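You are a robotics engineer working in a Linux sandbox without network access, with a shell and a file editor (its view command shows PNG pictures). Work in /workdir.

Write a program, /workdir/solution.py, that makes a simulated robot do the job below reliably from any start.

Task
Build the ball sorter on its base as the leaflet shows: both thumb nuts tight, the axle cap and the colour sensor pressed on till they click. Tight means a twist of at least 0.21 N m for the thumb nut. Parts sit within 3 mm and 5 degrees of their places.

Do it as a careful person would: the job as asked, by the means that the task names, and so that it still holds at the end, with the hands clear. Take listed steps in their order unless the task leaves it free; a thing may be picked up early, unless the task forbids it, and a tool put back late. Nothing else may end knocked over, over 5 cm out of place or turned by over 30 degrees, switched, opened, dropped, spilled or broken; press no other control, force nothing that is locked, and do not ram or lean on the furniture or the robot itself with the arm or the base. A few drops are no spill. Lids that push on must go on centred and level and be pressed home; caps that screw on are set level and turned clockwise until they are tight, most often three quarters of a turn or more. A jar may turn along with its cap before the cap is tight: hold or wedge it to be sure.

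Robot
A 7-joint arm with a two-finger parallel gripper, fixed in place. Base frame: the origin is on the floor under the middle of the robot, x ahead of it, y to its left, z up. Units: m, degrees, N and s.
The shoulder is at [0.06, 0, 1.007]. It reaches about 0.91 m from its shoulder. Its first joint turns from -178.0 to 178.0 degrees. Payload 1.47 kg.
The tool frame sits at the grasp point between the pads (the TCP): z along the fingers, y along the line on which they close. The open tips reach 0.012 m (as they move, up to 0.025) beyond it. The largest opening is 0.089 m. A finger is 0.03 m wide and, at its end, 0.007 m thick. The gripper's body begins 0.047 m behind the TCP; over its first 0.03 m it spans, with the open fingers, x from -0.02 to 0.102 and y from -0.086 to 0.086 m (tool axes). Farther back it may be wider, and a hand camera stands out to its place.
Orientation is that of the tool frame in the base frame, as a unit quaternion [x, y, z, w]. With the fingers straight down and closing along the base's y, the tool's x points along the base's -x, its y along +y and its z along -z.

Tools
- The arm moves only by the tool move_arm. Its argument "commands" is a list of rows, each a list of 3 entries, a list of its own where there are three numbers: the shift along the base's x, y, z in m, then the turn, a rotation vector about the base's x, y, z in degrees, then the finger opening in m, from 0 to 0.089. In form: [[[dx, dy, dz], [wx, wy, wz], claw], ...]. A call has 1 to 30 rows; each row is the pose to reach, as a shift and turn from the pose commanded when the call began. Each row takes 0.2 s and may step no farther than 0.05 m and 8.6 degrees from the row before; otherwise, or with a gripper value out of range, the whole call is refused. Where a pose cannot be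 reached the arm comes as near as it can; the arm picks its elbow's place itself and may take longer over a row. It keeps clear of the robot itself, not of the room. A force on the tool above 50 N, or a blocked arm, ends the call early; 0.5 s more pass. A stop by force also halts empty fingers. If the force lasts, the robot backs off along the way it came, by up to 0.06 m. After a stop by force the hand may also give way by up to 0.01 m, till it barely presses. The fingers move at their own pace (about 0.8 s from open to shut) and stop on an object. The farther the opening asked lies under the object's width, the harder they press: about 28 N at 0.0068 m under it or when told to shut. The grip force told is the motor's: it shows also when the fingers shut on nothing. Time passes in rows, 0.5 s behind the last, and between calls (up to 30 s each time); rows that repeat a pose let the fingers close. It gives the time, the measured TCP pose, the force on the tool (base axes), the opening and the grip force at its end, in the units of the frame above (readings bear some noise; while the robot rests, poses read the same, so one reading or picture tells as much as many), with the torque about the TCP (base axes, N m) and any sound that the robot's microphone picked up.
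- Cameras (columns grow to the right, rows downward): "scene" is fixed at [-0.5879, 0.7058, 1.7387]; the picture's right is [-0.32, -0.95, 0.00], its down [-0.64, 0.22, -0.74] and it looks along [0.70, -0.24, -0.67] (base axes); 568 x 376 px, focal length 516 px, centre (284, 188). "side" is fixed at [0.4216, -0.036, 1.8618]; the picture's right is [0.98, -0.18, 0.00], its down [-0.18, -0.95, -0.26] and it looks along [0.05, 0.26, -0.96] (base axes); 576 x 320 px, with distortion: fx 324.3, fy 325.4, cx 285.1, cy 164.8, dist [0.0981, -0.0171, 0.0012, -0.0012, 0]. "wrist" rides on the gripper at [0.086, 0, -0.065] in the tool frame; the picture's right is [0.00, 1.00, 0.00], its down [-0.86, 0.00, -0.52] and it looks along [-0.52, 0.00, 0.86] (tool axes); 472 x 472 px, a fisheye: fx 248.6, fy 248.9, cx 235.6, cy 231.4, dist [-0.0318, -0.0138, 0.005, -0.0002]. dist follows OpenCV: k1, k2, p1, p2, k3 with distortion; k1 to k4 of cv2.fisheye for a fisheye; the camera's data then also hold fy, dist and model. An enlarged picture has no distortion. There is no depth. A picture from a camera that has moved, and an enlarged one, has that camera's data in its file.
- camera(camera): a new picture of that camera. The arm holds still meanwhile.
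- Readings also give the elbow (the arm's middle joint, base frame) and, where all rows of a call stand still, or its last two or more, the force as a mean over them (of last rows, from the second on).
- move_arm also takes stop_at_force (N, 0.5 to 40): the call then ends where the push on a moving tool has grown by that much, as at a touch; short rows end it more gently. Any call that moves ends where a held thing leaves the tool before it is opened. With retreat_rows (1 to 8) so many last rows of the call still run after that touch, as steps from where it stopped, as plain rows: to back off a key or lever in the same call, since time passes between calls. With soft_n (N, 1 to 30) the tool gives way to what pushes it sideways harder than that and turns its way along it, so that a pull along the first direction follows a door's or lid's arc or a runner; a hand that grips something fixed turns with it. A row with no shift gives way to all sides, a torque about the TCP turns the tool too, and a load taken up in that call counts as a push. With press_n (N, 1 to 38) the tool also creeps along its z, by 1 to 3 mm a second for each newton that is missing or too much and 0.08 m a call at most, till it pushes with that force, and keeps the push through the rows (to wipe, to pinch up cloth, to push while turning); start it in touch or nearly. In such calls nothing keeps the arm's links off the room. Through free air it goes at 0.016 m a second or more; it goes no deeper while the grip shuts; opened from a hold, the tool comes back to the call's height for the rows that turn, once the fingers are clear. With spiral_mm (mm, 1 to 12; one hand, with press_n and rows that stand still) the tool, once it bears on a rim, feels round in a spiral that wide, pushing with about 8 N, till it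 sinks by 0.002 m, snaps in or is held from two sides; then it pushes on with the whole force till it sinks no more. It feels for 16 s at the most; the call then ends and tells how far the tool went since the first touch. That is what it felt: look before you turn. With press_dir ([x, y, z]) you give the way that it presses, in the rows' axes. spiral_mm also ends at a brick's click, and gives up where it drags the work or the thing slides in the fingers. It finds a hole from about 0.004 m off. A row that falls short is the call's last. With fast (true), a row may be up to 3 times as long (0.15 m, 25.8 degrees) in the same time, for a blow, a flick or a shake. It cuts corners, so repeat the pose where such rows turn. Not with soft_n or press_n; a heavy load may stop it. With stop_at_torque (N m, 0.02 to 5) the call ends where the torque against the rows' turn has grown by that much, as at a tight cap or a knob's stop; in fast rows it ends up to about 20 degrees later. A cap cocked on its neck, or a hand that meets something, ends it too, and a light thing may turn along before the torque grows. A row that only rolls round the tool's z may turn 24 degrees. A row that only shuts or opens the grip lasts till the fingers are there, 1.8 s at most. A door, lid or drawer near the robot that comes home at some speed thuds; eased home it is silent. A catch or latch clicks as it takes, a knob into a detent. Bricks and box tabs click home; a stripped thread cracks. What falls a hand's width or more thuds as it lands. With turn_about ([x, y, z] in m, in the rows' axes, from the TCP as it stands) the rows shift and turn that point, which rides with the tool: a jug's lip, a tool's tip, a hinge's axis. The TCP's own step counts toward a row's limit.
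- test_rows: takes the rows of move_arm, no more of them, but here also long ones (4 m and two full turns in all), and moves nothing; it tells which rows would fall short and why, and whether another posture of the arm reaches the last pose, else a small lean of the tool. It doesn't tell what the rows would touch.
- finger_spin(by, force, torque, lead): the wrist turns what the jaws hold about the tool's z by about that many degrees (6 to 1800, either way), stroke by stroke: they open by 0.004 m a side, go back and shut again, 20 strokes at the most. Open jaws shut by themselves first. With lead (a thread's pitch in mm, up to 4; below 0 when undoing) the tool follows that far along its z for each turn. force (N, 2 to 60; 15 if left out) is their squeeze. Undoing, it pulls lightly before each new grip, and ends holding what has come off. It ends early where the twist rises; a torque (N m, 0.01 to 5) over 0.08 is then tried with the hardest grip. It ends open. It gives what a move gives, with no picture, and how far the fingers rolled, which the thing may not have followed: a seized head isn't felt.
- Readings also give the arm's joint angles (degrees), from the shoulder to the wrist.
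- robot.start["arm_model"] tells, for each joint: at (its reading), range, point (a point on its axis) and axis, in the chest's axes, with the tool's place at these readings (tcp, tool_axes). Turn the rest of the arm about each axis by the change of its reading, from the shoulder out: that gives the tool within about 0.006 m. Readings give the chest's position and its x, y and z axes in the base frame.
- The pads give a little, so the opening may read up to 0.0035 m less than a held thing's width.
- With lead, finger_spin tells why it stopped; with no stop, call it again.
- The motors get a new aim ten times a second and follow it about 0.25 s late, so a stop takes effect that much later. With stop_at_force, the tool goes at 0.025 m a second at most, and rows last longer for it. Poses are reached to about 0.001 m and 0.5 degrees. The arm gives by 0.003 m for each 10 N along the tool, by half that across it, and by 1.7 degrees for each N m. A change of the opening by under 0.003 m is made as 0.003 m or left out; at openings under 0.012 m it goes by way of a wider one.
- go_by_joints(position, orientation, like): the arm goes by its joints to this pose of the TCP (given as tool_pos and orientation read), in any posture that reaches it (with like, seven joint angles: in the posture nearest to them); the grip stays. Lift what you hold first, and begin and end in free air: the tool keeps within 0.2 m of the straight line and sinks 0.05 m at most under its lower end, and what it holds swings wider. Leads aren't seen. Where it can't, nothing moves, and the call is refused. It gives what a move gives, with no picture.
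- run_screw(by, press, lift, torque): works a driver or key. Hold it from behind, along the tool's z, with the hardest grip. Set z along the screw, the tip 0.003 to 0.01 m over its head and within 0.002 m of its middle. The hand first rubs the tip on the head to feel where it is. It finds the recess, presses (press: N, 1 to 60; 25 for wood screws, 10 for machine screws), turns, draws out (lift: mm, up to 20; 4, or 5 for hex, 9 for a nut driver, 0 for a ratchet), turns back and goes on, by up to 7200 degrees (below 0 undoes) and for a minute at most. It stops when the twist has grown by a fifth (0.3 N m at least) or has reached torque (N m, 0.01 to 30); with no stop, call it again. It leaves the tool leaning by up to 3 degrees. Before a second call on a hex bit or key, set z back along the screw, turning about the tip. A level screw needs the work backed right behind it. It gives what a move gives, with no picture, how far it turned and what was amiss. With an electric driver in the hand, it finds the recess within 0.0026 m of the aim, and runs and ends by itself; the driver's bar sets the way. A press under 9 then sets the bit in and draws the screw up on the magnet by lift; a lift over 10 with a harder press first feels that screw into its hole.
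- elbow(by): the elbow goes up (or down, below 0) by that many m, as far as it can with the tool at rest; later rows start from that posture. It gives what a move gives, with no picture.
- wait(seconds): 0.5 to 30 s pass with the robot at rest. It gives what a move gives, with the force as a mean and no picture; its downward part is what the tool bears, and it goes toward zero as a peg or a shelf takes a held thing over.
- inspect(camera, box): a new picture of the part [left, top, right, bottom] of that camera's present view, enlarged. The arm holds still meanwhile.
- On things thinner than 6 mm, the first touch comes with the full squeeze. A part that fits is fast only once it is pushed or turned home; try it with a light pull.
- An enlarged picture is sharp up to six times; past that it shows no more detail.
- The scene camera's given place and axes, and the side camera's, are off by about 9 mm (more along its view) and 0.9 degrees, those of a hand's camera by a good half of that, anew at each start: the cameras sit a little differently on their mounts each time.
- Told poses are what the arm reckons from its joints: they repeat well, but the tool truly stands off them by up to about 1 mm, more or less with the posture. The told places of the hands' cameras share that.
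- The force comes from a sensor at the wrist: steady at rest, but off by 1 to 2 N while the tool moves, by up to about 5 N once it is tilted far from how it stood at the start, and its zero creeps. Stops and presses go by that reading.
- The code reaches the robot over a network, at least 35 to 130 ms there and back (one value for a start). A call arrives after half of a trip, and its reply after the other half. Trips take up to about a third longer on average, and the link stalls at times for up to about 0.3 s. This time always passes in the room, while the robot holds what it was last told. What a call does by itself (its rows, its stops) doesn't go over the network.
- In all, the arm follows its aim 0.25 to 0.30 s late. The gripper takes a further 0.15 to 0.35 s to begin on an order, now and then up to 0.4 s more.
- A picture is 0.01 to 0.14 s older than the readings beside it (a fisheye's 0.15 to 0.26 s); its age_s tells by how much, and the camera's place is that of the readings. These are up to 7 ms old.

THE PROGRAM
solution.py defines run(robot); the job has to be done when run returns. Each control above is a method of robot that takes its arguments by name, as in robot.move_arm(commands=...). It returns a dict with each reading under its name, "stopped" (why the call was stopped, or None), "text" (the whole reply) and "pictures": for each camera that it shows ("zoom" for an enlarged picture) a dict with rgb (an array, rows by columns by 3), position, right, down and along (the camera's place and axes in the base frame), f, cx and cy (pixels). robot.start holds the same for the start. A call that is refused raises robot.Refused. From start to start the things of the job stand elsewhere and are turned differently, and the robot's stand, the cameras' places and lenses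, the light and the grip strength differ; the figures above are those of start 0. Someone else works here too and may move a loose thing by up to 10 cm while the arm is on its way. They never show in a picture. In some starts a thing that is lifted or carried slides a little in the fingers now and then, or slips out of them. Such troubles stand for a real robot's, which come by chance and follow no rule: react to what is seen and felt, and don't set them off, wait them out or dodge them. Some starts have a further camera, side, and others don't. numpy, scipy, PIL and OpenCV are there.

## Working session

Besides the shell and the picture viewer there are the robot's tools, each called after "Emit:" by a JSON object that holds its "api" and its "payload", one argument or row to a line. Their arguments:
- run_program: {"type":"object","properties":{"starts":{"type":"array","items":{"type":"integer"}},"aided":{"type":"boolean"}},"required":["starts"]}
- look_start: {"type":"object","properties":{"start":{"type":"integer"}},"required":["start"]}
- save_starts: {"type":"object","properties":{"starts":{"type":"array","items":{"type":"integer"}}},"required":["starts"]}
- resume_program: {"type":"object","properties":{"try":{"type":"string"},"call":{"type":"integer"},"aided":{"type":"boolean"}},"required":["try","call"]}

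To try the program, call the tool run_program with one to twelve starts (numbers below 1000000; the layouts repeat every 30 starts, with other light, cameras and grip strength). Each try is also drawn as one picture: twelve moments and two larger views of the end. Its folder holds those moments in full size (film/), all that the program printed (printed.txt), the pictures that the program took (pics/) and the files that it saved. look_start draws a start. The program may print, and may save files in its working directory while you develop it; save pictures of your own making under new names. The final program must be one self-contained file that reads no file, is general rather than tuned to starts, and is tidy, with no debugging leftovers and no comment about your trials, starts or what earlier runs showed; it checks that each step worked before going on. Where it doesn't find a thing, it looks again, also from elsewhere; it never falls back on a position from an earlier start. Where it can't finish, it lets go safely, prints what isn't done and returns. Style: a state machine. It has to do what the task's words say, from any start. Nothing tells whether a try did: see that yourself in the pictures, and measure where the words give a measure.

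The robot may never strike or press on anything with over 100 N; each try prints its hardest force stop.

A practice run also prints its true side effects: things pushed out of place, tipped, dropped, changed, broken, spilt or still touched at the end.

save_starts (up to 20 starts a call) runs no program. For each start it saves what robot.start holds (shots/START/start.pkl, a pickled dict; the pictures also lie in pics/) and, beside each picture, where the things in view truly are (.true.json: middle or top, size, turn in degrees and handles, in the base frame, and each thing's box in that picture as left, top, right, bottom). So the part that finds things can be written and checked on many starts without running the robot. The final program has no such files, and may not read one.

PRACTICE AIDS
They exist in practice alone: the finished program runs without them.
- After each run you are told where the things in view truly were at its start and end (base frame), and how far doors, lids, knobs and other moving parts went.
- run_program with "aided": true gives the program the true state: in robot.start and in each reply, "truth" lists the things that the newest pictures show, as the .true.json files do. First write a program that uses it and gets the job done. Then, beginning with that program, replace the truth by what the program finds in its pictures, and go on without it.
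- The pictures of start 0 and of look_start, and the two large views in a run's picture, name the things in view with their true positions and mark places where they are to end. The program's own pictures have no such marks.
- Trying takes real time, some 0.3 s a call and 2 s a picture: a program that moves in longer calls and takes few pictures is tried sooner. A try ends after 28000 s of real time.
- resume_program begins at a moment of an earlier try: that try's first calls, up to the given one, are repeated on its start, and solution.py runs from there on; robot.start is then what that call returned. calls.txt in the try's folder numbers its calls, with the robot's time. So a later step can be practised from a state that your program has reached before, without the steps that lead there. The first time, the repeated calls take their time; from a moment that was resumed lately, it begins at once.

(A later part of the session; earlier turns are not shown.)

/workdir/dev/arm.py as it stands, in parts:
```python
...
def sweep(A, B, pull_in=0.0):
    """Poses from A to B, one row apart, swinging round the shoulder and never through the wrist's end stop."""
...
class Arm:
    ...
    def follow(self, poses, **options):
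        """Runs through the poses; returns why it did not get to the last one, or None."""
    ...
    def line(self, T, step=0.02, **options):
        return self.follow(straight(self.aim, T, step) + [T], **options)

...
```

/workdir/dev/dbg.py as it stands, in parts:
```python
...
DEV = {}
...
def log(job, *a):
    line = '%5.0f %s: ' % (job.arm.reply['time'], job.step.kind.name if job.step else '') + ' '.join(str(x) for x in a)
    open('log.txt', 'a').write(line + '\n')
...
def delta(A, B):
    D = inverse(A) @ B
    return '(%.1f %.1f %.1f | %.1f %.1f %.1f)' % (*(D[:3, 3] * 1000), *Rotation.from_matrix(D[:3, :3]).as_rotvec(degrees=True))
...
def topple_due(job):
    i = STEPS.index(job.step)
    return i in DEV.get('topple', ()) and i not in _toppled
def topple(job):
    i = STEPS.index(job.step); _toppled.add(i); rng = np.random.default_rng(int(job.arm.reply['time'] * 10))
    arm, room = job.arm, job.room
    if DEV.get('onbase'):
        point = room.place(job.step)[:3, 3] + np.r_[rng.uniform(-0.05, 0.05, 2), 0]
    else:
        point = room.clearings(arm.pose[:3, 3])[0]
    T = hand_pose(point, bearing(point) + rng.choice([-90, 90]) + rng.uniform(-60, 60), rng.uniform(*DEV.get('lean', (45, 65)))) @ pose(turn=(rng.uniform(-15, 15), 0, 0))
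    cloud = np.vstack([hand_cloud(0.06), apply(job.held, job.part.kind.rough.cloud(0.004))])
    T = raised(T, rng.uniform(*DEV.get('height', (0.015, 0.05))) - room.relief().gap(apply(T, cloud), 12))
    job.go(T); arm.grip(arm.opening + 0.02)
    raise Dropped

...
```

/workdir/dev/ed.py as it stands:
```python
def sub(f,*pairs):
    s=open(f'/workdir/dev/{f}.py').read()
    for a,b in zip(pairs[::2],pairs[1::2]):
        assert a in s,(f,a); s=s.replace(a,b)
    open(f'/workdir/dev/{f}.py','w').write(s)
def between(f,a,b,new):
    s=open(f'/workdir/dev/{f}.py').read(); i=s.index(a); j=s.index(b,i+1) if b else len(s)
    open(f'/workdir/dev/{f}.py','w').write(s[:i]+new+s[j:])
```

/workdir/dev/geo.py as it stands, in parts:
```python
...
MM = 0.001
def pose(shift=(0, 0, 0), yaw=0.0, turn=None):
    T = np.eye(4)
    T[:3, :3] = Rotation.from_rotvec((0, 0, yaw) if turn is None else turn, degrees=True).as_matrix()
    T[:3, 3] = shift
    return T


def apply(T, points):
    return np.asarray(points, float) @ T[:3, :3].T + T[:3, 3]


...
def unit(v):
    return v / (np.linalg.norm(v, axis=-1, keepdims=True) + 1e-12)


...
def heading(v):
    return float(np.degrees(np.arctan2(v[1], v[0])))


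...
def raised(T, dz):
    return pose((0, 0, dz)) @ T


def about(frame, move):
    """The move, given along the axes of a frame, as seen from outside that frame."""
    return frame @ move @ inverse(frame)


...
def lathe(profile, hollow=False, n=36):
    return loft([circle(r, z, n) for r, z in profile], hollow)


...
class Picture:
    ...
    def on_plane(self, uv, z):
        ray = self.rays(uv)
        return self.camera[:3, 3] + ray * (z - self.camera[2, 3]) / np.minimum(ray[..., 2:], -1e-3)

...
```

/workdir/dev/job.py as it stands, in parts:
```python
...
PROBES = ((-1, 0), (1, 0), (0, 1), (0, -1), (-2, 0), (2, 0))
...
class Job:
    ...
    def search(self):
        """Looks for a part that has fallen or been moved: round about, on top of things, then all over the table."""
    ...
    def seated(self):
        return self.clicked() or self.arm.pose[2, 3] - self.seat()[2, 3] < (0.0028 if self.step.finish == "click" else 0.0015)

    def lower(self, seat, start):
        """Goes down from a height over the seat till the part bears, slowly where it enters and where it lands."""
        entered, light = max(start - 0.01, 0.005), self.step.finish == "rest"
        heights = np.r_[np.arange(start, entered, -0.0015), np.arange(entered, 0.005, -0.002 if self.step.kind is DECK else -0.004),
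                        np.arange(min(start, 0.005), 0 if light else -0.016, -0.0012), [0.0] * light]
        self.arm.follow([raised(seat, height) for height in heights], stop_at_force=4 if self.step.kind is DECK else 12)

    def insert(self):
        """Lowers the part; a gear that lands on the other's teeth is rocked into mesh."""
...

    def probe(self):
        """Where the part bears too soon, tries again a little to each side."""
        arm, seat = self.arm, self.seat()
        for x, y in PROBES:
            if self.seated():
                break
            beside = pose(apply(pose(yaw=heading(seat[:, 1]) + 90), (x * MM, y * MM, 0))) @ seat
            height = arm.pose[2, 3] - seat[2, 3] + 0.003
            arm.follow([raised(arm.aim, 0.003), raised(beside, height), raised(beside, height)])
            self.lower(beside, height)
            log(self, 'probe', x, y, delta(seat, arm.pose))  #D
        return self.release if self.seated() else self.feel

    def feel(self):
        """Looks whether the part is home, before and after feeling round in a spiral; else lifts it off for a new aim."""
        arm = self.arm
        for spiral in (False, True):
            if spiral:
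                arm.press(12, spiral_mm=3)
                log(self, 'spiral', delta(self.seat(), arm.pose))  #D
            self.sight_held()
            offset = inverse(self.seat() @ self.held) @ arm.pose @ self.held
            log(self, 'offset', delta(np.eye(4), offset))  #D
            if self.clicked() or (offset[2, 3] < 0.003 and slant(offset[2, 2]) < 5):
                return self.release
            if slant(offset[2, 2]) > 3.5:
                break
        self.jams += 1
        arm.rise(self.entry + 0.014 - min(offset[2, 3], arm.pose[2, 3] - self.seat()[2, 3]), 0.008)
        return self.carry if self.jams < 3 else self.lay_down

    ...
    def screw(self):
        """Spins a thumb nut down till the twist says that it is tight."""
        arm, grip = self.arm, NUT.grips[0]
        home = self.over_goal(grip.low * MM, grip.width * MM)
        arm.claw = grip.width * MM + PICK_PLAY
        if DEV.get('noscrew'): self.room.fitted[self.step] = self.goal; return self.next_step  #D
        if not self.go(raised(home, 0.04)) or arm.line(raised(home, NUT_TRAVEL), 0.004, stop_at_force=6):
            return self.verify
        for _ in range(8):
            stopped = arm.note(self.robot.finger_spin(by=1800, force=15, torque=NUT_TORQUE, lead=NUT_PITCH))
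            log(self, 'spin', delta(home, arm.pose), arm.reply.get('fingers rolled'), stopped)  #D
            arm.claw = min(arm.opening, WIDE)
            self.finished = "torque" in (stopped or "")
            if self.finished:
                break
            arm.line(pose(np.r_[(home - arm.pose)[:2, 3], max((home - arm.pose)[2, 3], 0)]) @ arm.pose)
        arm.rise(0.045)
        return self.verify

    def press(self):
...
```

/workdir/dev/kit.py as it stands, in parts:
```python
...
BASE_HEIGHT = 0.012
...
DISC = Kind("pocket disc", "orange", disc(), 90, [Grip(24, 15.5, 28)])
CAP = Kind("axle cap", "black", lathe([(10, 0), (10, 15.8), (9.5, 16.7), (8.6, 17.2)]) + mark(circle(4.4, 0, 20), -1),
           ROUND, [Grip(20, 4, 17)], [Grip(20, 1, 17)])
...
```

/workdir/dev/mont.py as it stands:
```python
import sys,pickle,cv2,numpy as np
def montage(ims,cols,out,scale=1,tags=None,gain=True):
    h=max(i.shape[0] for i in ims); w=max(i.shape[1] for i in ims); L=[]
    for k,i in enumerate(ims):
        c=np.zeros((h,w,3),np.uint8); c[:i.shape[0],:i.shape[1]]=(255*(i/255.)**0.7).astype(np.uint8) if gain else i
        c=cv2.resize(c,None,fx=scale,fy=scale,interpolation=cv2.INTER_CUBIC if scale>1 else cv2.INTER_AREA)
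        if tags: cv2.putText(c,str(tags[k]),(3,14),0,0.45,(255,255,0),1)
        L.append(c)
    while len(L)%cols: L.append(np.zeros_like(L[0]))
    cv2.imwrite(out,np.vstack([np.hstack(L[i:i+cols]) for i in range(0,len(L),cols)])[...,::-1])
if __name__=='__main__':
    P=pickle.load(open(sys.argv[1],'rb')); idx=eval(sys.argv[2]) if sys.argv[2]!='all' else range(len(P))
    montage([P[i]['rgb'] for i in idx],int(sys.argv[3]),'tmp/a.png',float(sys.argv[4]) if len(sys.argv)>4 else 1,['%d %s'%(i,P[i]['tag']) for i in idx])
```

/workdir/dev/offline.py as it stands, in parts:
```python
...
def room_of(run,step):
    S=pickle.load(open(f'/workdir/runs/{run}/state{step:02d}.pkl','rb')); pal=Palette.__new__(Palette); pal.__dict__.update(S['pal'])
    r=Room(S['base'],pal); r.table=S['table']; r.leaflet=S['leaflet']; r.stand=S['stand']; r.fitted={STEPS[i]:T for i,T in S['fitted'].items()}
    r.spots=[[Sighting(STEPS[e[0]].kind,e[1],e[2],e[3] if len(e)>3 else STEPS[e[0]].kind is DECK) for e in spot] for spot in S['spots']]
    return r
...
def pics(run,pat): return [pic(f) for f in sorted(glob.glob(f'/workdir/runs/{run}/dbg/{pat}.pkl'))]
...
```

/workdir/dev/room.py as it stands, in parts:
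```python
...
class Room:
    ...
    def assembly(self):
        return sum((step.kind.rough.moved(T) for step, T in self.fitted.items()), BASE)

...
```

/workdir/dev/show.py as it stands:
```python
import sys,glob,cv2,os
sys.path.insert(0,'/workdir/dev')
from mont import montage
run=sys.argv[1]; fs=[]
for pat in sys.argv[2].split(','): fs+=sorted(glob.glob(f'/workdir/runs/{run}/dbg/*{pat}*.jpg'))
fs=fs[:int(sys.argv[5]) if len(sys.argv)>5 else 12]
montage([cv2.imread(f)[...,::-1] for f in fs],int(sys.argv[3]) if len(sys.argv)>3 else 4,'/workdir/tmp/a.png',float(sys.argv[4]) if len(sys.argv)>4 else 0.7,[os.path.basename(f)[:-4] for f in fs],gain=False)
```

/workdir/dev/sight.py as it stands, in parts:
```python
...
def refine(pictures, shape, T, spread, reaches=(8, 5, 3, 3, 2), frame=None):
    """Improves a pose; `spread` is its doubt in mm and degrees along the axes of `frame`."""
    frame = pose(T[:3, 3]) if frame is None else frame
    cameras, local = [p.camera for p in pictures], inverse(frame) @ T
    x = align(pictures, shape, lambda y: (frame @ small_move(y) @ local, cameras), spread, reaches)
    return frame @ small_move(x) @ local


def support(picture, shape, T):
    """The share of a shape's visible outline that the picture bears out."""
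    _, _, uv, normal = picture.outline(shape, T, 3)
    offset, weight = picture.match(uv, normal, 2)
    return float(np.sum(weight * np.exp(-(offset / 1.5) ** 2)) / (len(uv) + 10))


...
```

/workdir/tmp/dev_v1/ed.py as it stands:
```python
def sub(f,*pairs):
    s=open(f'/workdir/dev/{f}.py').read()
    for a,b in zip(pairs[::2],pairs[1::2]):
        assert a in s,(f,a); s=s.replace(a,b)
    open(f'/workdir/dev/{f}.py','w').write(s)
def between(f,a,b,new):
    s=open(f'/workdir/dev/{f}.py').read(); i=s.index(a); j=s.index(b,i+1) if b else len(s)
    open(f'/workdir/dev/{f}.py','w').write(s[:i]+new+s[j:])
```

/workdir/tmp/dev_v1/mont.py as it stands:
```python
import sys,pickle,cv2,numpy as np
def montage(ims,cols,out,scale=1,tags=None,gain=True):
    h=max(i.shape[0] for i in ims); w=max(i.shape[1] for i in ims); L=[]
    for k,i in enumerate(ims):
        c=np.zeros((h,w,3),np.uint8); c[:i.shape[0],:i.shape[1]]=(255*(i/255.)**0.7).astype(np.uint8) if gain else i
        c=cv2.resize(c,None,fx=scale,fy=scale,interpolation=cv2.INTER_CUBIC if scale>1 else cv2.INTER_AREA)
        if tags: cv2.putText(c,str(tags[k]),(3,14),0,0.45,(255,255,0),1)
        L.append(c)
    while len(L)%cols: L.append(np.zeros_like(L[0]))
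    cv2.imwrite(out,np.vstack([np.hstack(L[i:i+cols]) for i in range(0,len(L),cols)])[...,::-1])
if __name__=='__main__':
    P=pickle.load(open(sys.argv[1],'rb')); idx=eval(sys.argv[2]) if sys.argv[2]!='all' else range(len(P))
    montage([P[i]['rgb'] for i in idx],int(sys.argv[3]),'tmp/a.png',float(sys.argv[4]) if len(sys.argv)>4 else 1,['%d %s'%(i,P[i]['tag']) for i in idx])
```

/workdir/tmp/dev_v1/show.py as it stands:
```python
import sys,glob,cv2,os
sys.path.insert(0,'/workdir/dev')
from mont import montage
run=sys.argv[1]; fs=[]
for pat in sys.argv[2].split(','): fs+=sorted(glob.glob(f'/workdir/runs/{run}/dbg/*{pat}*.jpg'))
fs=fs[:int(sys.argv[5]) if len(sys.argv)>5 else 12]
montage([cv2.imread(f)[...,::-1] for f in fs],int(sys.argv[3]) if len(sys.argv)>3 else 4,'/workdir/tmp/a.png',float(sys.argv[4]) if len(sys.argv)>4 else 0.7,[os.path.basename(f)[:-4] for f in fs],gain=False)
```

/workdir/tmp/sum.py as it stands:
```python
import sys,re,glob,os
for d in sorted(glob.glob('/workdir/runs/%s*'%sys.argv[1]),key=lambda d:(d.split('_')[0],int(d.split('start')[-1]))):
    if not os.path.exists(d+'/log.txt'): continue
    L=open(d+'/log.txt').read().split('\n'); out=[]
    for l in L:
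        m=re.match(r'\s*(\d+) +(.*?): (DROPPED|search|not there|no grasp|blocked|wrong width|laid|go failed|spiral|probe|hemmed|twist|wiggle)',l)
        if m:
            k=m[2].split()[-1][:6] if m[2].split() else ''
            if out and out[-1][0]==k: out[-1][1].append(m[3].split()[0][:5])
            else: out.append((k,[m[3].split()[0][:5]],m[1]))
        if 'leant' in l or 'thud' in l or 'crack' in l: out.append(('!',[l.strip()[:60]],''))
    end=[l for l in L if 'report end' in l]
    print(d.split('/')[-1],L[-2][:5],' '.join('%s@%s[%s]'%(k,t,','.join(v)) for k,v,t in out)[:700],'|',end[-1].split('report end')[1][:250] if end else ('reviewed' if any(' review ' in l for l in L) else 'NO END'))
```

```bash
cd /workdir && cat > tmp/e43.py <<'E'
import sys; sys.path.insert(0,'/workdir/dev')
from ed import *
sub('kit','lathe([(10, 0), (10, 15.8), (9.5, 16.7), (8.6, 17.2)])','lathe([(9.85, 0), (9.85, 15.7), (9.4, 16.55), (8.55, 17)])')
between('job','    def probe(self):','    def feel(self):','''    def probe(self):
        """Where the part bears too soon, tries again a little to each side, first where the hand gave way to."""
        arm, seat = self.arm, self.seat()
        sides = [apply(pose(yaw=heading(seat[:, 1]) + 90), (x * MM, y * MM, 0)) for x, y in PROBES]
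        drift = (arm.pose - seat)[:3, 3] * (1, 1, 0)
        for side in [unit(drift) * 1.7 * MM] * bool(np.linalg.norm(drift) > 0.7 * MM) + sides:
            if self.seated():
                break
            beside, height = pose(side) @ seat, arm.pose[2, 3] - seat[2, 3] + 0.003
            arm.follow([raised(arm.aim, 0.003), raised(beside, height), raised(beside, height)])
            self.lower(beside, height)
            log(self, 'probe', (side @ seat[:3, :2] * 1000).round(1), delta(seat, arm.pose))  #D
        return self.release if self.seated() and np.linalg.norm((arm.pose - seat)[:2, 3]) < 2 * MM else self.feel

''')
sub('job','''            arm.line(pose(np.r_[(home - arm.pose)[:2, 3], max((home - arm.pose)[2, 3], 0)]) @ arm.pose)
''','''            arm.line(pose(np.r_[(home - arm.pose)[:2, 3], max((home - arm.pose)[2, 3], 0)]) @ arm.pose)
            if stopped:
                arm.follow(sweep(arm.aim, raised(home, (arm.aim - home)[2, 3])))
''')
E
python3 tmp/e43.py; grep -h "DROPPED" runs/02[0-9]*/log.txt runs/03*/log.txt | grep "left the tool\|None" | sed -E 's/^ *[0-9]+ //; s/: DROPPED at//; s/stopped in (row [0-9]+).*/\1/' | awk '{printf "%s; ", $0}' | cut -c1-3500
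```

```text
pillar [-0.228 -0.016  0.06 ] row 9; pocket disc [-0.221  0.07   0.083] row 3; deck plate [-0.002 -0.005  0.085] None; blue chute [-0.216  0.043  0.028] row 9; pocket disc [-0.205  0.12   0.061] row 3; axle cap [0.217 0.024 0.08 ] row 4; axle cap [-0.269 -0.052  0.022] row 21; thumb nut [ 0.244 -0.043  0.049] row 6; hopper [-0.049  0.16   0.072] row 3; deck plate [-0.274 -0.104  0.124] row 26; deck plate [0.29  0.023 0.077] row 3; motor [-0.041  0.022  0.11 ] row 10; deck plate [-0.22   0.06   0.007] row 7; colour sensor [0.006 0.109 0.121] row 4; motor [-0.5   -0.035  0.022] row 1; pocket disc [-0.317  0.183  0.009] row 4; pocket disc [-0.252  0.226  0.116] row 4; green cup [ 0.209 -0.101  0.009] row 4; motor [-0.202  0.029  0.011] row 5; blue cup [ 0.224 -0.099  0.008] row 5; thumb nut [ 0.086 -0.118  0.08 ] row 4; blue chute [-0.032  0.075  0.114] row 9; pillar [-0.256 -0.053  0.038] row 2; pillar [-0.116  0.15   0.008] row 11; motor [-0.28  -0.079  0.058] row 6; deck plate [-0.196  0.059  0.027] row 9; blue cup [ 0.126 -0.04   0.088] row 6; 
```

```bash
cd /workdir && cat > tmp/e44.py <<'E'
import sys; sys.path.insert(0,'/workdir/dev')
from ed import *
sub('dbg','''    return i in DEV.get('topple', ()) and i not in _toppled
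''','''    if 'share' in DEV:
        seed = int(job.robot.start['pictures']['scene']['rgb'].sum()) if 'scene' in job.robot.start['pictures'] else 0
        DEV['topple'] = [k for k, x in enumerate(np.random.default_rng(seed).random(20)) if x < DEV['share'][k > 10]]
        del DEV['share']; log(job, 'topple plan', DEV['topple'])
    return i in DEV.get('topple', ()) and i not in _toppled and job.part.kind is job.step.kind
''','rng.uniform(-0.05, 0.05, 2)','rng.uniform(-0.07, 0.07, 2)')
E
python3 tmp/e44.py; python3 dev/build.py "{'share':(0.25,0.45),'onbase':1,'lean':(0,6),'height':(0.012,0.03),'noscrew':1}"
```

```text
(no output)
```

Emit:
{"api": "run_program", "payload": {
  "starts": [17,29,30,33,37,40],
  "aided": true
}}

```text
start 17: the program ran to its end; ended at 851 s after 377 calls; force stops 0; side effects: none; picture: runs/034_start17/film.png
truly, at the start (base frame, m): motor middle [0.302, 0.283, 0.763], turned 164.0 degrees; small gear middle [0.321, 0.512, 0.75], turned -100.0 degrees; large gear middle [0.162, 0.404, 0.761], turned 75.0 degrees; chute middle [0.242, 0.743, 0.769], turned 38.0 degrees; catch cup middle [0.636, 0.146, 0.754], turned -40.0 degrees; chute middle [0.503, 0.546, 0.769], turned 41.0 degrees; catch cup middle [0.359, 0.171, 0.754], turned 180.0 degrees; chute middle [0.05, 0.551, 0.769], turned 96.0 degrees; catch cup middle [0.663, 0.04, 0.754], turned -164.0 degrees; pillar middle [0.409, 0.477, 0.771], turned -73.0 degrees; pillar middle [0.282, 0.441, 0.771], turned 11.0 degrees; deck plate middle [0.884, 0.179, 0.763], turned 33.0 degrees; pocket disc middle [0.403, 0.6, 0.754], turned 135.0 degrees; feed tube middle [0.695, -0.07, 0.763], turned -154.0 degrees; hopper middle [0.373, 0.771, 0.761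], turned 110.0 degrees; sensor bracket middle [0.578, 0.458, 0.76], turned -67.0 degrees
truly, at the end (base frame, m): motor middle [0.55, 0.38, 0.775], turned 135.0 degrees; small gear middle [0.549, 0.38, 0.791], turned -132.0 degrees; large gear middle [0.519, 0.35, 0.802], turned 26.0 degrees; chute middle [0.452, 0.356, 0.781], turned 175.0 degrees; catch cup middle [0.395, 0.362, 0.766], turned -37.0 degrees; chute middle [0.472, 0.303, 0.781], turned -135.0 degrees; catch cup middle [0.359, 0.171, 0.754], turned 180.0 degrees; chute middle [0.525, 0.283, 0.781], turned -85.0 degrees; catch cup middle [0.663, 0.04, 0.754], turned -164.0 degrees; pillar middle [0.409, 0.477, 0.771], turned -73.0 degrees; pillar middle [0.282, 0.441, 0.771], turned 11.0 degrees; deck plate middle [0.884, 0.179, 0.763], turned 33.0 degrees; pocket disc middle [0.403, 0.6, 0.754], turned 135.0 degrees; feed tube middle [0.695, -0.07, 0.763], turned -154.0 degrees; hopper middle [0.373, 0.771, 0.761], turned 110.0 degrees; sensor bracket middle [0.578, 0.458, 0.76], turned -67.0 degrees
Stopped: there is no room to set it down
Not done: red cup, green cup, blue cup, pillar, pillar, deck plate, thumb nut, thumb nut, pocket disc, axle cap, sensor bracket, colour sensor, feed tube, hopper

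start 29: the program ran to its end; ended at 4425 s after 1955 calls; force stops 0; side effects: none; picture: runs/034_start29/film.png
truly, at the start (base frame, m): motor middle [0.462, 0.135, 0.763], turned -150.0 degrees; small gear middle [0.525, 0.121, 0.75], turned -178.0 degrees; large gear middle [0.317, 0.074, 0.761], turned -49.0 degrees; chute middle [0.467, 0.038, 0.769], turned 180.0 degrees; catch cup middle [0.356, -0.369, 0.754], turned -6.0 degrees; chute middle [0.678, 0.245, 0.769], turned -61.0 degrees; catch cup middle [0.29, -0.239, 0.754], turned 1.0 degrees; chute middle [0.539, 0.308, 0.769], turned -122.0 degrees; catch cup middle [0.341, -0.636, 0.754], turned -94.0 degrees; pillar middle [0.37, 0.216, 0.771], turned -8.0 degrees; pillar middle [0.395, 0.043, 0.771], turned 87.0 degrees; deck plate middle [0.576, -0.496, 0.765], turned -90.0 degrees; pocket disc middle [0.415, 0.32, 0.754], turned 11.0 degrees; feed tube middle [0.428, -0.416, 0.763], turned -172.0 degrees; hopper middle [0.569, 0.186, 0.761], turned -168.0 degrees; sensor bracket middle [0.671, 0.107, 0.76], turned 15.0 degrees
truly, at the end (base frame, m): motor middle [0.558, -0.171, 0.775], turned -180.0 degrees; small gear middle [0.557, -0.171, 0.791], turned 139.0 degrees; large gear middle [0.515, -0.17, 0.802], turned -92.0 degrees; chute middle [0.472, -0.119, 0.781], turned 130.0 degrees; catch cup middle [0.435, -0.075, 0.766], turned 4.0 degrees; chute middle [0.448, -0.17, 0.781], turned 180.0 degrees; catch cup middle [0.39, -0.17, 0.766], turned 31.0 degrees; chute middle [0.472, -0.221, 0.781], turned -130.0 degrees; catch cup middle [0.434, -0.266, 0.766], turned -164.0 degrees; pillar middle [0.515, -0.268, 0.783], turned -65.0 degrees; pillar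 middle [0.515, -0.073, 0.783], turned 71.0 degrees; deck plate middle [0.526, -0.171, 0.825], turned -90.0 degrees; pocket disc middle [0.515, -0.17, 0.837], turned -3.0 degrees; feed tube middle [0.428, -0.416, 0.763], turned -172.0 degrees; hopper middle [0.569, 0.186, 0.761], turned -168.0 degrees; sensor bracket middle [0.575, -0.213, 0.841], turned 145.0 degrees
Stopped: no try at it succeeded
Not done: colour sensor, feed tube, hopper

start 30: the program ran to its end; ended at 906 s after 395 calls; force stops 0; side effects: none; picture: runs/034_start30/film.png
truly, at the start (base frame, m): motor middle [0.515, 0.475, 0.763], turned -130.0 degrees; small gear middle [0.058, 0.597, 0.75], turned -27.0 degrees; large gear middle [0.166, 0.562, 0.761], turned 113.0 degrees; chute middle [0.103, 0.47, 0.769], turned 80.0 degrees; catch cup middle [0.514, 0.121, 0.754], turned 80.0 degrees; chute middle [0.258, 0.241, 0.769], turned 152.0 degrees; catch cup middle [0.677, 0.007, 0.754], turned 71.0 degrees; chute middle [0.237, 0.682, 0.769], turned -4.0 degrees; catch cup middle [0.569, 0.047, 0.754], turned -134.0 degrees; pillar middle [0.193, 0.363, 0.771], turned 4.0 degrees; pillar middle [0.33, 0.62, 0.771], turned -131.0 degrees; deck plate middle [0.753, 0.136, 0.765], turned -39.0 degrees; pocket disc middle [0.28, 0.492, 0.754], turned -39.0 degrees; feed tube middle [0.63, -0.081, 0.763], turned -128.0 degrees; hopper middle [0.122, 0.648, 0.761], turned -68.0 degrees; sensor bracket middle [0.386, 0.518, 0.76], turned -41.0 degrees
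truly, at the end (base frame, m): motor middle [0.569, 0.188, 0.756], turned -160.0 degrees; small gear middle [0.058, 0.597, 0.75], turned -27.0 degrees; large gear middle [0.166, 0.562, 0.761], turned 113.0 degrees; chute middle [0.103, 0.47, 0.769], turned 80.0 degrees; catch cup middle [0.514, 0.121, 0.754], turned 80.0 degrees; chute middle [0.258, 0.241, 0.769], turned 152.0 degrees; catch cup middle [0.677, 0.007, 0.754], turned 71.0 degrees; chute middle [0.237, 0.682, 0.769], turned -4.0 degrees; catch cup middle [0.569, 0.047, 0.754], turned -134.0 degrees; pillar middle [0.193, 0.363, 0.771], turned 4.0 degrees; pillar middle [0.33, 0.62, 0.771], turned -131.0 degrees; deck plate middle [0.753, 0.136, 0.765], turned -39.0 degrees; pocket disc middle [0.28, 0.492, 0.754], turned -39.0 degrees; feed tube middle [0.63, -0.081, 0.763], turned -128.0 degrees; hopper middle [0.122, 0.648, 0.761], turned -68.0 degrees; sensor bracket middle [0.386, 0.518, 0.76], turned -41.0 degrees
Stopped: no try at it succeeded
Not done: motor, large gear, small gear, red chute, green chute, blue chute, red cup, green cup, blue cup, pillar, pillar, deck plate, thumb nut, thumb nut, pocket disc, axle cap, sensor bracket, colour sensor, feed tube, hopper

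start 33: the program ran to its end; ended at 1510 s after 743 calls; force stops 0; side effects: none; picture: runs/034_start33/film.png
truly, at the start (base frame, m): motor middle [0.387, 0.407, 0.763], turned -102.0 degrees; small gear middle [0.302, 0.366, 0.75], turned 160.0 degrees; large gear middle [0.235, 0.562, 0.761], turned 158.0 degrees; chute middle [0.427, 0.152, 0.769], turned 167.0 degrees; catch cup middle [0.734, -0.097, 0.754], turned -119.0 degrees; chute middle [0.265, 0.478, 0.769], turned 15.0 degrees; catch cup middle [0.715, 0.05, 0.754], turned 50.0 degrees; chute middle [0.616, 0.445, 0.769], turned -94.0 degrees; catch cup middle [0.656, -0.003, 0.754], turned -131.0 degrees; pillar middle [0.207, 0.385, 0.771], turned 73.0 degrees; pillar middle [0.338, 0.507, 0.771], turned -143.0 degrees; deck plate middle [0.861, 0.145, 0.765], turned -38.0 degrees; pocket disc middle [0.48, 0.557, 0.754], turned 119.0 degrees; feed tube middle [0.756, -0.025, 0.763], turned 119.0 degrees; hopper middle [0.139, 0.476, 0.761], turned 31.0 degrees; sensor bracket middle [0.378, 0.688, 0.76], turned -58.0 degrees
truly, at the end (base frame, m): motor middle [0.586, 0.345, 0.775], turned -135.0 degrees; small gear middle [0.586, 0.345, 0.791], turned 138.0 degrees; large gear middle [0.555, 0.315, 0.802], turned 116.0 degrees; chute middle [0.488, 0.32, 0.781], turned 175.0 degrees; catch cup middle [0.431, 0.326, 0.766], turned -125.0 degrees; chute middle [0.507, 0.267, 0.781], turned -135.0 degrees; catch cup middle [0.467, 0.226, 0.766], turned 79.0 degrees; chute middle [0.561, 0.247, 0.781], turned -85.0 degrees; catch cup middle [0.566, 0.19, 0.766], turned -51.0 degrees; pillar middle [0.486, 0.384, 0.783], turned 43.0 degrees; pillar middle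 [0.625, 0.245, 0.783], turned -171.0 degrees; deck plate middle [0.563, 0.321, 0.825], turned -45.0 degrees; pocket disc middle [0.555, 0.315, 0.837], turned 125.0 degrees; feed tube middle [0.566, 0.372, 0.843], turned -100.0 degrees; hopper middle [0.564, 0.357, 0.876], turned -10.0 degrees; sensor bracket middle [0.628, 0.327, 0.84], turned -170.0 degrees

start 37: the program ran to its end; ended at 1679 s after 790 calls; force stops 0; side effects: none; picture: runs/034_start37/film.png
truly, at the start (base frame, m): motor middle [0.082, 0.544, 0.763], turned 117.0 degrees; small gear middle [0.293, 0.606, 0.75], turned -60.0 degrees; large gear middle [0.343, 0.467, 0.761], turned -24.0 degrees; chute middle [0.189, 0.617, 0.769], turned -41.0 degrees; catch cup middle [0.627, 0.014, 0.754], turned 175.0 degrees; chute middle [0.224, 0.698, 0.769], turned -4.0 degrees; catch cup middle [0.646, 0.156, 0.754], turned -63.0 degrees; chute middle [0.279, 0.409, 0.769], turned 73.0 degrees; catch cup middle [0.762, -0.104, 0.754], turned 19.0 degrees; pillar middle [0.199, 0.389, 0.771], turned -171.0 degrees; pillar middle [0.221, 0.488, 0.771], turned 178.0 degrees; deck plate middle [0.906, 0.214, 0.764], turned 10.0 degrees; pocket disc middle [0.417, 0.566, 0.754], turned 64.0 degrees; feed tube middle [0.769, 0.049, 0.763], turned -37.0 degrees; hopper middle [0.458, 0.715, 0.761], turned 131.0 degrees; sensor bracket middle [0.515, 0.502, 0.76], turned 155.0 degrees
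truly, at the end (base frame, m): motor middle [0.55, 0.38, 0.775], turned -135.0 degrees; small gear middle [0.55, 0.379, 0.791], turned -97.0 degrees; large gear middle [0.52, 0.35, 0.802], turned -59.0 degrees; chute middle [0.453, 0.356, 0.781], turned 175.0 degrees; catch cup middle [0.395, 0.361, 0.766], turned -176.0 degrees; chute middle [0.473, 0.302, 0.781], turned -135.0 degrees; catch cup middle [0.432, 0.262, 0.766], turned -48.0 degrees; chute middle [0.526, 0.283, 0.781], turned -85.0 degrees; catch cup middle [0.531, 0.225, 0.766], turned 99.0 degrees; pillar middle [0.451, 0.419, 0.783], turned 158.0 degrees; pillar middle [0.59, 0.281, 0.783], turned 133.0 degrees; deck plate middle [0.528, 0.357, 0.825], turned -45.0 degrees; pocket disc middle [0.52, 0.35, 0.837], turned 35.0 degrees; feed tube middle [0.531, 0.407, 0.843], turned -100.0 degrees; hopper middle [0.529, 0.39, 0.875], turned 107.0 degrees; sensor bracket middle [0.593, 0.363, 0.84], turned -169.0 degrees

start 40: the program ran to its end; ended at 1416 s after 648 calls; force stops 0; side effects: none; picture: runs/034_start40/film.png
truly, at the start (base frame, m): motor middle [0.135, 0.534, 0.763], turned 38.0 degrees; small gear middle [0.052, 0.587, 0.75], turned 93.0 degrees; large gear middle [0.101, 0.64, 0.761], turned -144.0 degrees; chute middle [0.501, 0.534, 0.769], turned -60.0 degrees; catch cup middle [0.475, 0.172, 0.754], turned 101.0 degrees; chute middle [0.248, 0.554, 0.769], turned 71.0 degrees; catch cup middle [0.347, 0.243, 0.754], turned -62.0 degrees; chute middle [0.283, 0.504, 0.769], turned 33.0 degrees; catch cup middle [0.743, 0.161, 0.754], turned 83.0 degrees; pillar middle [0.112, 0.75, 0.771], turned -134.0 degrees; pillar middle [0.314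, 0.795, 0.771], turned 46.0 degrees; deck plate middle [0.625, 0.283, 0.764], turned -136.0 degrees; pocket disc middle [0.364, 0.654, 0.754], turned -90.0 degrees; feed tube middle [0.647, -0.006, 0.763], turned 163.0 degrees; hopper middle [0.259, 0.748, 0.761], turned 70.0 degrees; sensor bracket middle [0.592, 0.47, 0.76], turned 119.0 degrees
truly, at the end (base frame, m): motor middle [0.479, 0.451, 0.775], turned 45.0 degrees; large gear middle [0.449, 0.421, 0.802], turned 174.0 degrees; chute middle [0.382, 0.427, 0.781], turned 175.0 degrees; catch cup middle [0.325, 0.432, 0.766], turned -81.0 degrees; chute middle [0.402, 0.373, 0.781], turned -135.0 degrees; catch cup middle [0.36, 0.332, 0.766], turned -62.0 degrees; chute middle [0.455, 0.353, 0.781], turned -85.0 degrees; catch cup middle [0.459, 0.297, 0.766], turned 149.0 degrees; pillar middle [0.38, 0.491, 0.783], turned -164.0 degrees; pillar middle [0.519, 0.352, 0.783], turned -44.0 degrees; deck plate middle [0.457, 0.428, 0.825], turned -45.0 degrees; pocket disc middle [0.408, 0.435, 0.858], turned -36.0 degrees; feed tube middle [0.647, -0.006, 0.763], turned 163.0 degrees; hopper middle [0.259, 0.748, 0.761], turned 70.0 degrees; sensor bracket middle [0.592, 0.47, 0.76], turned 119.0 degrees; thumb nut middle [0.518, 0.351, 0.831], turned 45.0 degrees
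Stopped: no try at it succeeded
Not done: pocket disc, axle cap, sensor bracket, colour sensor, feed tube, hopper
```

```bash
cd /workdir; python3 tmp/sum.py 034 | cut -c1-900; grep -h "topple plan" runs/034*/log.txt; tail -12 runs/034_start17/log.txt | cut -c1-170; grep motor runs/034_start30/log.txt | cut -c1-150 | tail -22
```

```text
034_start17   840 motor@152[probe] chute@313[DROPP,searc,laid] cup@614[probe,probe,probe,probe,probe,probe,searc,probe,probe,probe,probe,probe,probe,spira,probe,probe,probe,probe,probe,probe,spira,probe,probe,probe,probe,probe,probe,spira] | NO END
034_start29  4416 motor@144[not,probe] plate@619[wiggl] nut@649[DROPP,searc,DROPP,searc] !@[1021    ! heard: thud] sensor@1021[DROPP,searc,probe,probe,probe,probe,probe,probe,probe,spira,probe,probe,probe,probe,probe,probe,probe,spira,probe,probe,probe,probe,probe,probe,probe,spira,laid,probe,probe,probe,probe,probe,probe,probe,spira,probe,probe,probe,probe,probe,probe,probe,spira,probe,probe,probe,probe,probe,probe,probe,spira,laid,probe,probe,probe,probe,probe,probe,probe,spira,probe,probe,probe,probe,probe,probe,probe,spira,probe,probe,probe,probe,probe,probe,probe,spira,laid,probe,probe,probe,probe,probe,probe,probe,spira,probe,probe,probe,probe,probe,probe,probe,spira,probe,probe,probe,probe,probe,probe, | NO END
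034_start30   897 motor@148[DROPP,searc,laid,laid,laid,laid,laid,laid,laid,laid,laid,laid,laid,laid,laid,laid,laid] | NO END
034_start33  1506 chute@306[DROPP,searc,probe] plate@645[hemme,laid] !@[875    ! heard: thud] bracke@875[DROPP,searc] sensor@1011[searc,go,go,go,go,go,go,go,go,laid] tube@1223[DROPP,searc,laid,laid] |  deck plate [0.9, -0.1, -0.5] t3 y-0; pocket disc [-0.5, 0.3, 0.5] t2 y45; sensor bracket [-1.2, 0.5, -2.0] t3 y-0; feed tube [0.1, 0.6, -2.0] t3 y-0; hopper [-1.3, 1.2, -1.0] t3 y-0
034_start37  1675 !@[153    ! heard: thud] motor@153[DROPP,searc,laid,laid,probe] chute@506[DROPP,searc,laid,laid,probe] cup@856[probe] plate@1046[DROPP,searc,laid] nut@1262[probe] sensor@1422[laid,DROPP,searc] tube@1583[searc] |  deck plate [0.4, 0.3, -0.5] t3 y-0; pocket disc [-0.4, -0.1, 0.5] t2 y45; sensor bracket [-1.3, -0.1, -2.0] t3 y1; feed tube [0.5, 0.6, -2.0] t2 y-0; hopper [1.1, 1.6, -2.0] t2 y27
034_start40  1408 chute@281[probe,laid] cup@423[DROPP,searc,probe] plate@709[wiggl,wiggl] !@[747    ! heard: thud] nut@747[DROPP,searc,DROPP,searc,probe] disc@978[DROPP,searc,no,no,no,no,no,no,no,no,no,no,no,no,no,no,no] | NO END
  123 motor: topple plan [4, 11, 12, 14, 15, 18]
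  130 motor: topple plan [12, 13, 17, 18, 19]
  130 motor: topple plan [0, 2, 10, 11, 12, 13, 14, 19]
  124 motor: topple plan [4, 16, 18]
  129 motor: topple plan [0, 3, 11]
  125 motor: topple plan [6, 12, 14, 15, 17, 18, 19]
  814 red cup: probe [-1. -0.] (-0.4 0.4 -4.8 | 0.3 0.2 -0.0)
  817 red cup: probe [1. 0.] (1.2 -0.5 -6.2 | -0.2 0.3 0.1)
  821 red cup: probe [-0. -1.] (0.7 -0.3 -6.0 | -0.0 -0.3 0.2)
  825 red cup: probe [0. 1.] (0.4 0.1 -3.0 | -0.3 0.4 -0.3)
  829 red cup: probe [-2. -0.] (-0.6 0.9 -2.7 | -0.0 0.2 0.2)
  833 red cup: probe [2. 0.] (0.4 0.1 -2.6 | -0.2 -0.3 -0.0)
  833 red cup: held (-0.3 0.0 -1.1 | 0.1 0.1 0.0) sup 0.58 0.73 TRUE d [2.4, 0.6, -0.3] tilt 0
  833 red cup: offset (-0.0 -0.3 3.7 | -0.2 0.2 -0.0)
  840    ! the tool went since the first touch: [-0.0019, -0.0011, -0.0002]
  840 red cup: spiral (-1.8 0.8 -3.4 | 0.1 0.3 0.4)
  840 red cup: held (1.0 -0.1 -0.1 | -0.1 -0.3 -0.0) sup 0.73 0.74 TRUE d [2.2, 0.4, -0.2] tilt 0
  840 red cup: offset (-0.5 -0.9 3.5 | -0.0 0.1 -0.3)
  639 motor: laid motor tilt 90 lean 0 (0.1 0.4 0.0 | 0.2 0.1 -0.1) 
  664 motor: at [0.569 0.186 0.756] tilt 90  [('motor', 0.6)] TRUE d [0.1, 1.0, 0.0] tilt 90
  664 motor: grasp motor move w 32 cost 19.6 lean 0 roll -90
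  674 motor: pre (-0.0 0.3 0.6 | 0.4 0.0 0.0) sup 0.68 J [50.8, 28.8, -33.8, 110.3, 21.6, 47.0, 74.9]
  683 motor: laid motor tilt 90 lean 0 (-0.6 -0.4 -0.1 | 0.0 0.4 -0.2) 
  709 motor: at [0.569 0.186 0.756] tilt 90  [('motor', 0.61)] TRUE d [-0.3, 1.4, 0.0] tilt 90
  709 motor: grasp motor move w 32 cost 19.6 lean 0 roll -89
  718 motor: pre (0.0 -0.3 0.6 | 0.4 -0.0 -0.0) sup 0.69 J [58.7, 32.6, -43.4, 109.1, 28.9, 49.9, 69.9]
  728 motor: laid motor tilt 90 lean 0 (-0.0 -0.4 -0.2 | 0.0 -0.0 0.0) 
  754 motor: at [0.57  0.186 0.756] tilt 90  [('motor', 0.61)] TRUE d [-0.5, 0.9, 0.0] tilt 90
  754 motor: grasp motor move w 32 cost 19.6 lean 0 roll -90
  754 motor: unwind [70.5, 28.9, -65.5, 111.2, 38.7, 61.0, 77.5]
  772 motor: pre (0.0 -0.3 0.6 | -0.1 0.0 0.0) sup 0.69 J [19.7, 24.5, 0.2, 110.6, 0.2, 44.8, 89.7]
  782 motor: laid motor tilt 90 lean 0 (-0.3 0.1 0.0 | 0.1 -0.2 0.0) 
  808 motor: at [0.569 0.186 0.756] tilt 90  [('motor', 0.6)] TRUE d [-0.2, 0.8, 0.0] tilt 90
  808 motor: grasp motor move w 32 cost 19.6 lean 0 roll -90
  829 motor: pre (0.0 -0.2 0.2 | -0.2 -0.0 0.0) sup 0.65 J [22.1, 24.4, -2.4, 110.8, 1.5, 44.7, 89.1]
  839 motor: laid motor tilt 90 lean 0 (-0.2 0.1 0.0 | 0.1 -0.1 -0.1) 
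  865 motor: at [0.569 0.186 0.756] tilt 90  [('motor', 0.6)] TRUE d [-0.2, 1.7, 0.0] tilt 90
  865 motor: grasp motor move w 32 cost 19.6 lean 0 roll -90
  887 motor: pre (0.0 -0.7 0.4 | -0.5 0.0 0.0) sup 0.66 J [23.4, 24.5, -3.7, 110.7, 2.5, 44.7, 87.9]
  897 motor: laid motor tilt 90 lean 0 (-0.5 -0.1 -0.1 | 0.1 0.2 0.2) 
```

```bash
cd /workdir && grep "red cup\|blue chute: ver\|green chute: ver" runs/034_start17/log.txt | grep -v "probe" | cut -c1-175 | head -24; python3 dev/show.py 034_start17 '*redcup_hover,*redcup_verify,*redcup_held' 4 0.75 8
```

```text
  536 green chute: verify (-0.7 -0.1 0.0 | 0.0 0.0 0.2) sup 0.63 TRUE d [1.9, 0.9, -0.6] tilt 0
  577 blue chute: verify (-0.1 -0.3 0.0 | 0.0 0.0 0.1) sup 0.62 TRUE d [2.7, -0.0, -0.1] tilt 0
  587 red cup: at [0.634 0.146 0.754] tilt 0  [('red cup', 0.81)] TRUE d [2.0, -0.4, -0.0] tilt 0
  587 red cup: grasp red cup fit w 44 cost 1.4 lean 0 roll 1
  591 red cup: pre (0.3 0.2 0.0 | 0.0 0.0 0.0) sup 0.82 J [31.9, 35.5, -21.0, 96.6, 15.2, 50.8, -10.2]
  603 red cup: held (-0.4 0.3 -0.3 | 0.0 -0.2 -0.0) sup 0.73 0.75 TRUE d [3.1, 1.2, -0.4] tilt 0
  610 red cup: insert entry 41.1 (0.1 0.3 -2.5 | 0.0 -0.2 -0.3) F [-0.6, 0.2, 1.6] stopped in row 24: t base (-0.4 0.4 -2.3 | 0.0 0.0 0.2) 0.34
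  633 red cup: held (-0.4 0.0 -1.1 | 0.0 0.0 0.0) sup 0.53 0.73 TRUE d [3.4, 1.1, -0.2] tilt 0
  633 red cup: offset (-0.6 -0.9 2.6 | -0.3 0.4 -0.1)
  636 red cup: verify (-2.7 -1.6 0.0 | 0.0 0.0 -0.0) sup 0.44 TRUE d [5.1, 0.2, 3.8] tilt 0
  664 red cup: search [(array([0.392, 0.361, 0.767]), 0, True, 0.72)]
  682 red cup: unwind [175.5, -44.6, -110.4, 95.3, -40.8, 77.8, 26.4]
  703 red cup: at [0.392 0.361 0.767] tilt 0 free [('red cup', 0.72)] TRUE d [1.8, 0.0, -0.5] tilt 0
  703 red cup: grasp red cup fit w 44 cost 1.8 lean 0 roll -33
  709 red cup: pre (0.3 -0.2 0.0 | -0.0 -0.0 -0.0) sup 0.67 J [51.3, 15.4, -4.0, 122.7, 1.5, 41.9, 32.6]
  718 red cup: held (-0.5 0.4 -0.1 | 0.0 0.1 0.1) sup 0.75 0.76 TRUE d [2.8, 1.1, -0.7] tilt 0
  725 red cup: insert entry 41.1 (0.3 0.2 -5.5 | -0.2 0.3 -0.3) F [-0.6, 0.9, 0.8] stopped in row 21: t base (0.4 0.3 0.7 | 0.0 0.0 0.2) 0.34
  747 red cup: held (-0.0 0.0 -0.6 | -0.0 -0.0 -0.0) sup 0.60 0.69 TRUE d [2.6, 0.9, -0.4] tilt 0
  747 red cup: offset (0.0 0.1 3.8 | 0.1 0.2 0.2)
  755 red cup: spiral (-0.9 0.5 -3.4 | -0.0 1.5 -0.7)
  755 red cup: held (0.2 -0.1 -0.2 | -0.1 -1.4 -0.0) sup 0.72 0.75 TRUE d [2.1, 0.1, -0.3] tilt 0
  755 red cup: offset (-0.1 -0.6 3.5 | -0.1 -0.2 0.7)
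  759 red cup: held (-0.1 0.0 0.1 | -0.0 -0.3 0.0) sup 0.76 0.76 TRUE d [3.1, 0.8, 0.2] tilt 0
  766 red cup: insert entry 41.1 (-0.0 0.3 -3.6 | -0.1 -0.1 -0.1) F [-0.7, -0.1, 1.5] stopped in row 23: t base (-0.2 0.2 -0.0 | 0.0 0.0 0.0) 0.35
```

View /workdir/tmp/a.png

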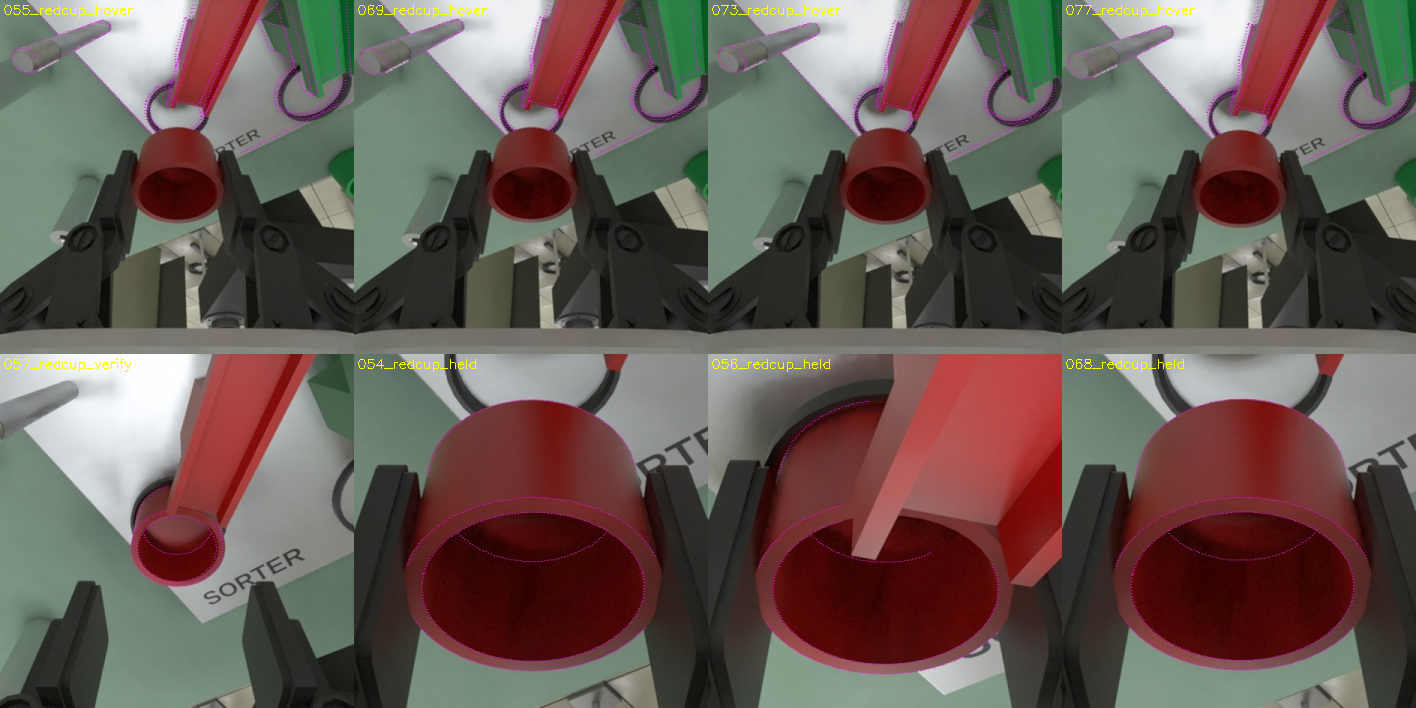

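```bash
cd /workdir && cat > tmp/b1.py <<'E'
import sys; sys.path.insert(0,'/workdir/dev')
from offline import *
r=room_of('034_start17',6); p=pics('034_start17','055*')[0]; A=r.assembly(); B=r.base
print('z vs touch',(B[2,3]-r.table-BASE_HEIGHT)*1000)
T=refine([p],A,B,(1,1,1,0,0,0.2),(6,4,3,2)); print(delta(B,T),support(p,A,T))
B0=raised(B,r.table+BASE_HEIGHT-B[2,3])
T=refine([p],A,B0,(1,1,1,0,0,0.2),(6,4,3,2)); print(delta(B,T),support(p,A,T))
t=time.time()
F=search(p,A,[about(pose(p.on_plane(p.size/2,B0[2,3])),pose(yaw=y))@B0 for y in (-2,-1,0,1,2)],0.008,0.0006)
for s,G in F[:2]:
    T=refine([p],A,G,(1,1,1,0,0,0.3),(6,4,3,2)); print(round(s,2),delta(B,G),delta(B,T),support(p,A,T))
print(time.time()-t)
E
python3 tmp/b1.py; head -3 runs/034_start17/log.txt; grep -h "insert" runs/03*/log.txt | awk '{print $NF}' | sort -n | head -30 | tr '\n' ' '; grep -A16 "colour sensor: press 15" runs/034_start33/log.txt | cut -c1-200
```

```text
z vs touch 0.0489477785981067
(-0.4 0.4 -2.3 | 0.0 0.0 0.2) 0.338503432344968
(-0.5 0.4 -2.2 | 0.0 0.0 0.2) 0.3375937442277391
0.65 (1.2 -0.9 -0.0 | 0.0 0.0 -0.0) (1.6 -1.0 0.5 | 0.0 0.0 0.0) 0.7124664118927864
0.62 (2.6 -2.2 -0.0 | 0.0 0.0 -1.0) (1.7 -1.1 0.5 | 0.0 0.0 -0.1) 0.7073735159602514
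0.7277636528015137
   46 : touch 0.7520 seen 0.7518
   52 : cal [0.517  0.3497 0.752 ] [-0.1  1.   4.1] [0.68, 0.76, 0.68, 0.64, 0.76]
   94 : survey 20 20 min 0.39
0.00 0.00 0.00 0.11 0.19 0.34 0.34 0.35 0.35 0.44 0.44 0.47 0.48 0.48 0.49 0.49 0.49 0.49 0.49 0.49 0.49 0.49 0.49 0.49 0.49 0.49 0.49 0.49 0.49 0.50   984 colour sensor: press 15 (0.3 1.0 1.9 | -0.3 -0.2 0.1)
  986    ! heard: snap, pop
  986 colour sensor: press 25 (0.6 1.4 2.8 | -0.5 -0.3 0.1)
  987    ! heard: snap
  989 colour sensor: verify (-1.4 -3.5 0.0 | 0.0 0.0 1.5) sup 0.48 
 1011 colour sensor: search [(array([0.612, 0.326, 0.86 ]), 3, True, 0.67)]
 1047 colour sensor: at [0.612 0.326 0.859] tilt 2 free [('colour sensor', 0.7)] 
 1047 colour sensor: grasp colour sensor fit w 22 cost 2.2 lean 2 roll -20
 1054 colour sensor: pre (0.1 0.2 -0.0 | -0.0 -0.0 -0.1) sup 0.85 J [45.3, 43.8, -24.7, 65.1, 16.6, 76.9, 12.2]
 1062 colour sensor: held (-2.7 0.6 12.3 | 1.3 14.8 -0.3) sup 0.24 0.50 0.79 
 1072 colour sensor: go failed None (-4.7 5.3 -9.5 | -1.0 -0.1 0.2) [69.4, 29.9, -4.5, 104.2, -18.6, 48.5, -70.4]
 1072 colour sensor: unwind [69.4, 29.9, -4.5, 104.2, -18.6, 48.5, -70.4]
 1084 colour sensor: go failed None (-2.6 2.8 -9.1 | -0.4 -0.1 0.4) [62.9, 30.0, 3.2, 103.8, -23.2, 50.2, -67.2]
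 1086 colour sensor: go failed None (-2.2 3.4 -8.8 | -0.6 -0.3 -0.1) [63.2, 27.0, 3.5, 108.8, -24.2, 48.5, -66.1]
 1086 colour sensor: unwind [63.2, 27.0, 3.5, 108.8, -24.2, 48.5, -66.1]
 1097 colour sensor: go failed None (-1.9 3.0 -8.2 | -0.4 -0.2 0.1) [64.4, 27.0, 2.2, 108.8, -23.2, 48.4, -66.7]
 1100 colour sensor: go failed None (-2.9 3.5 -8.1 | -0.5 -0.0 0.1) [64.6, 23.9, 2.6, 113.6, -23.9, 46.6, -65.6]
```

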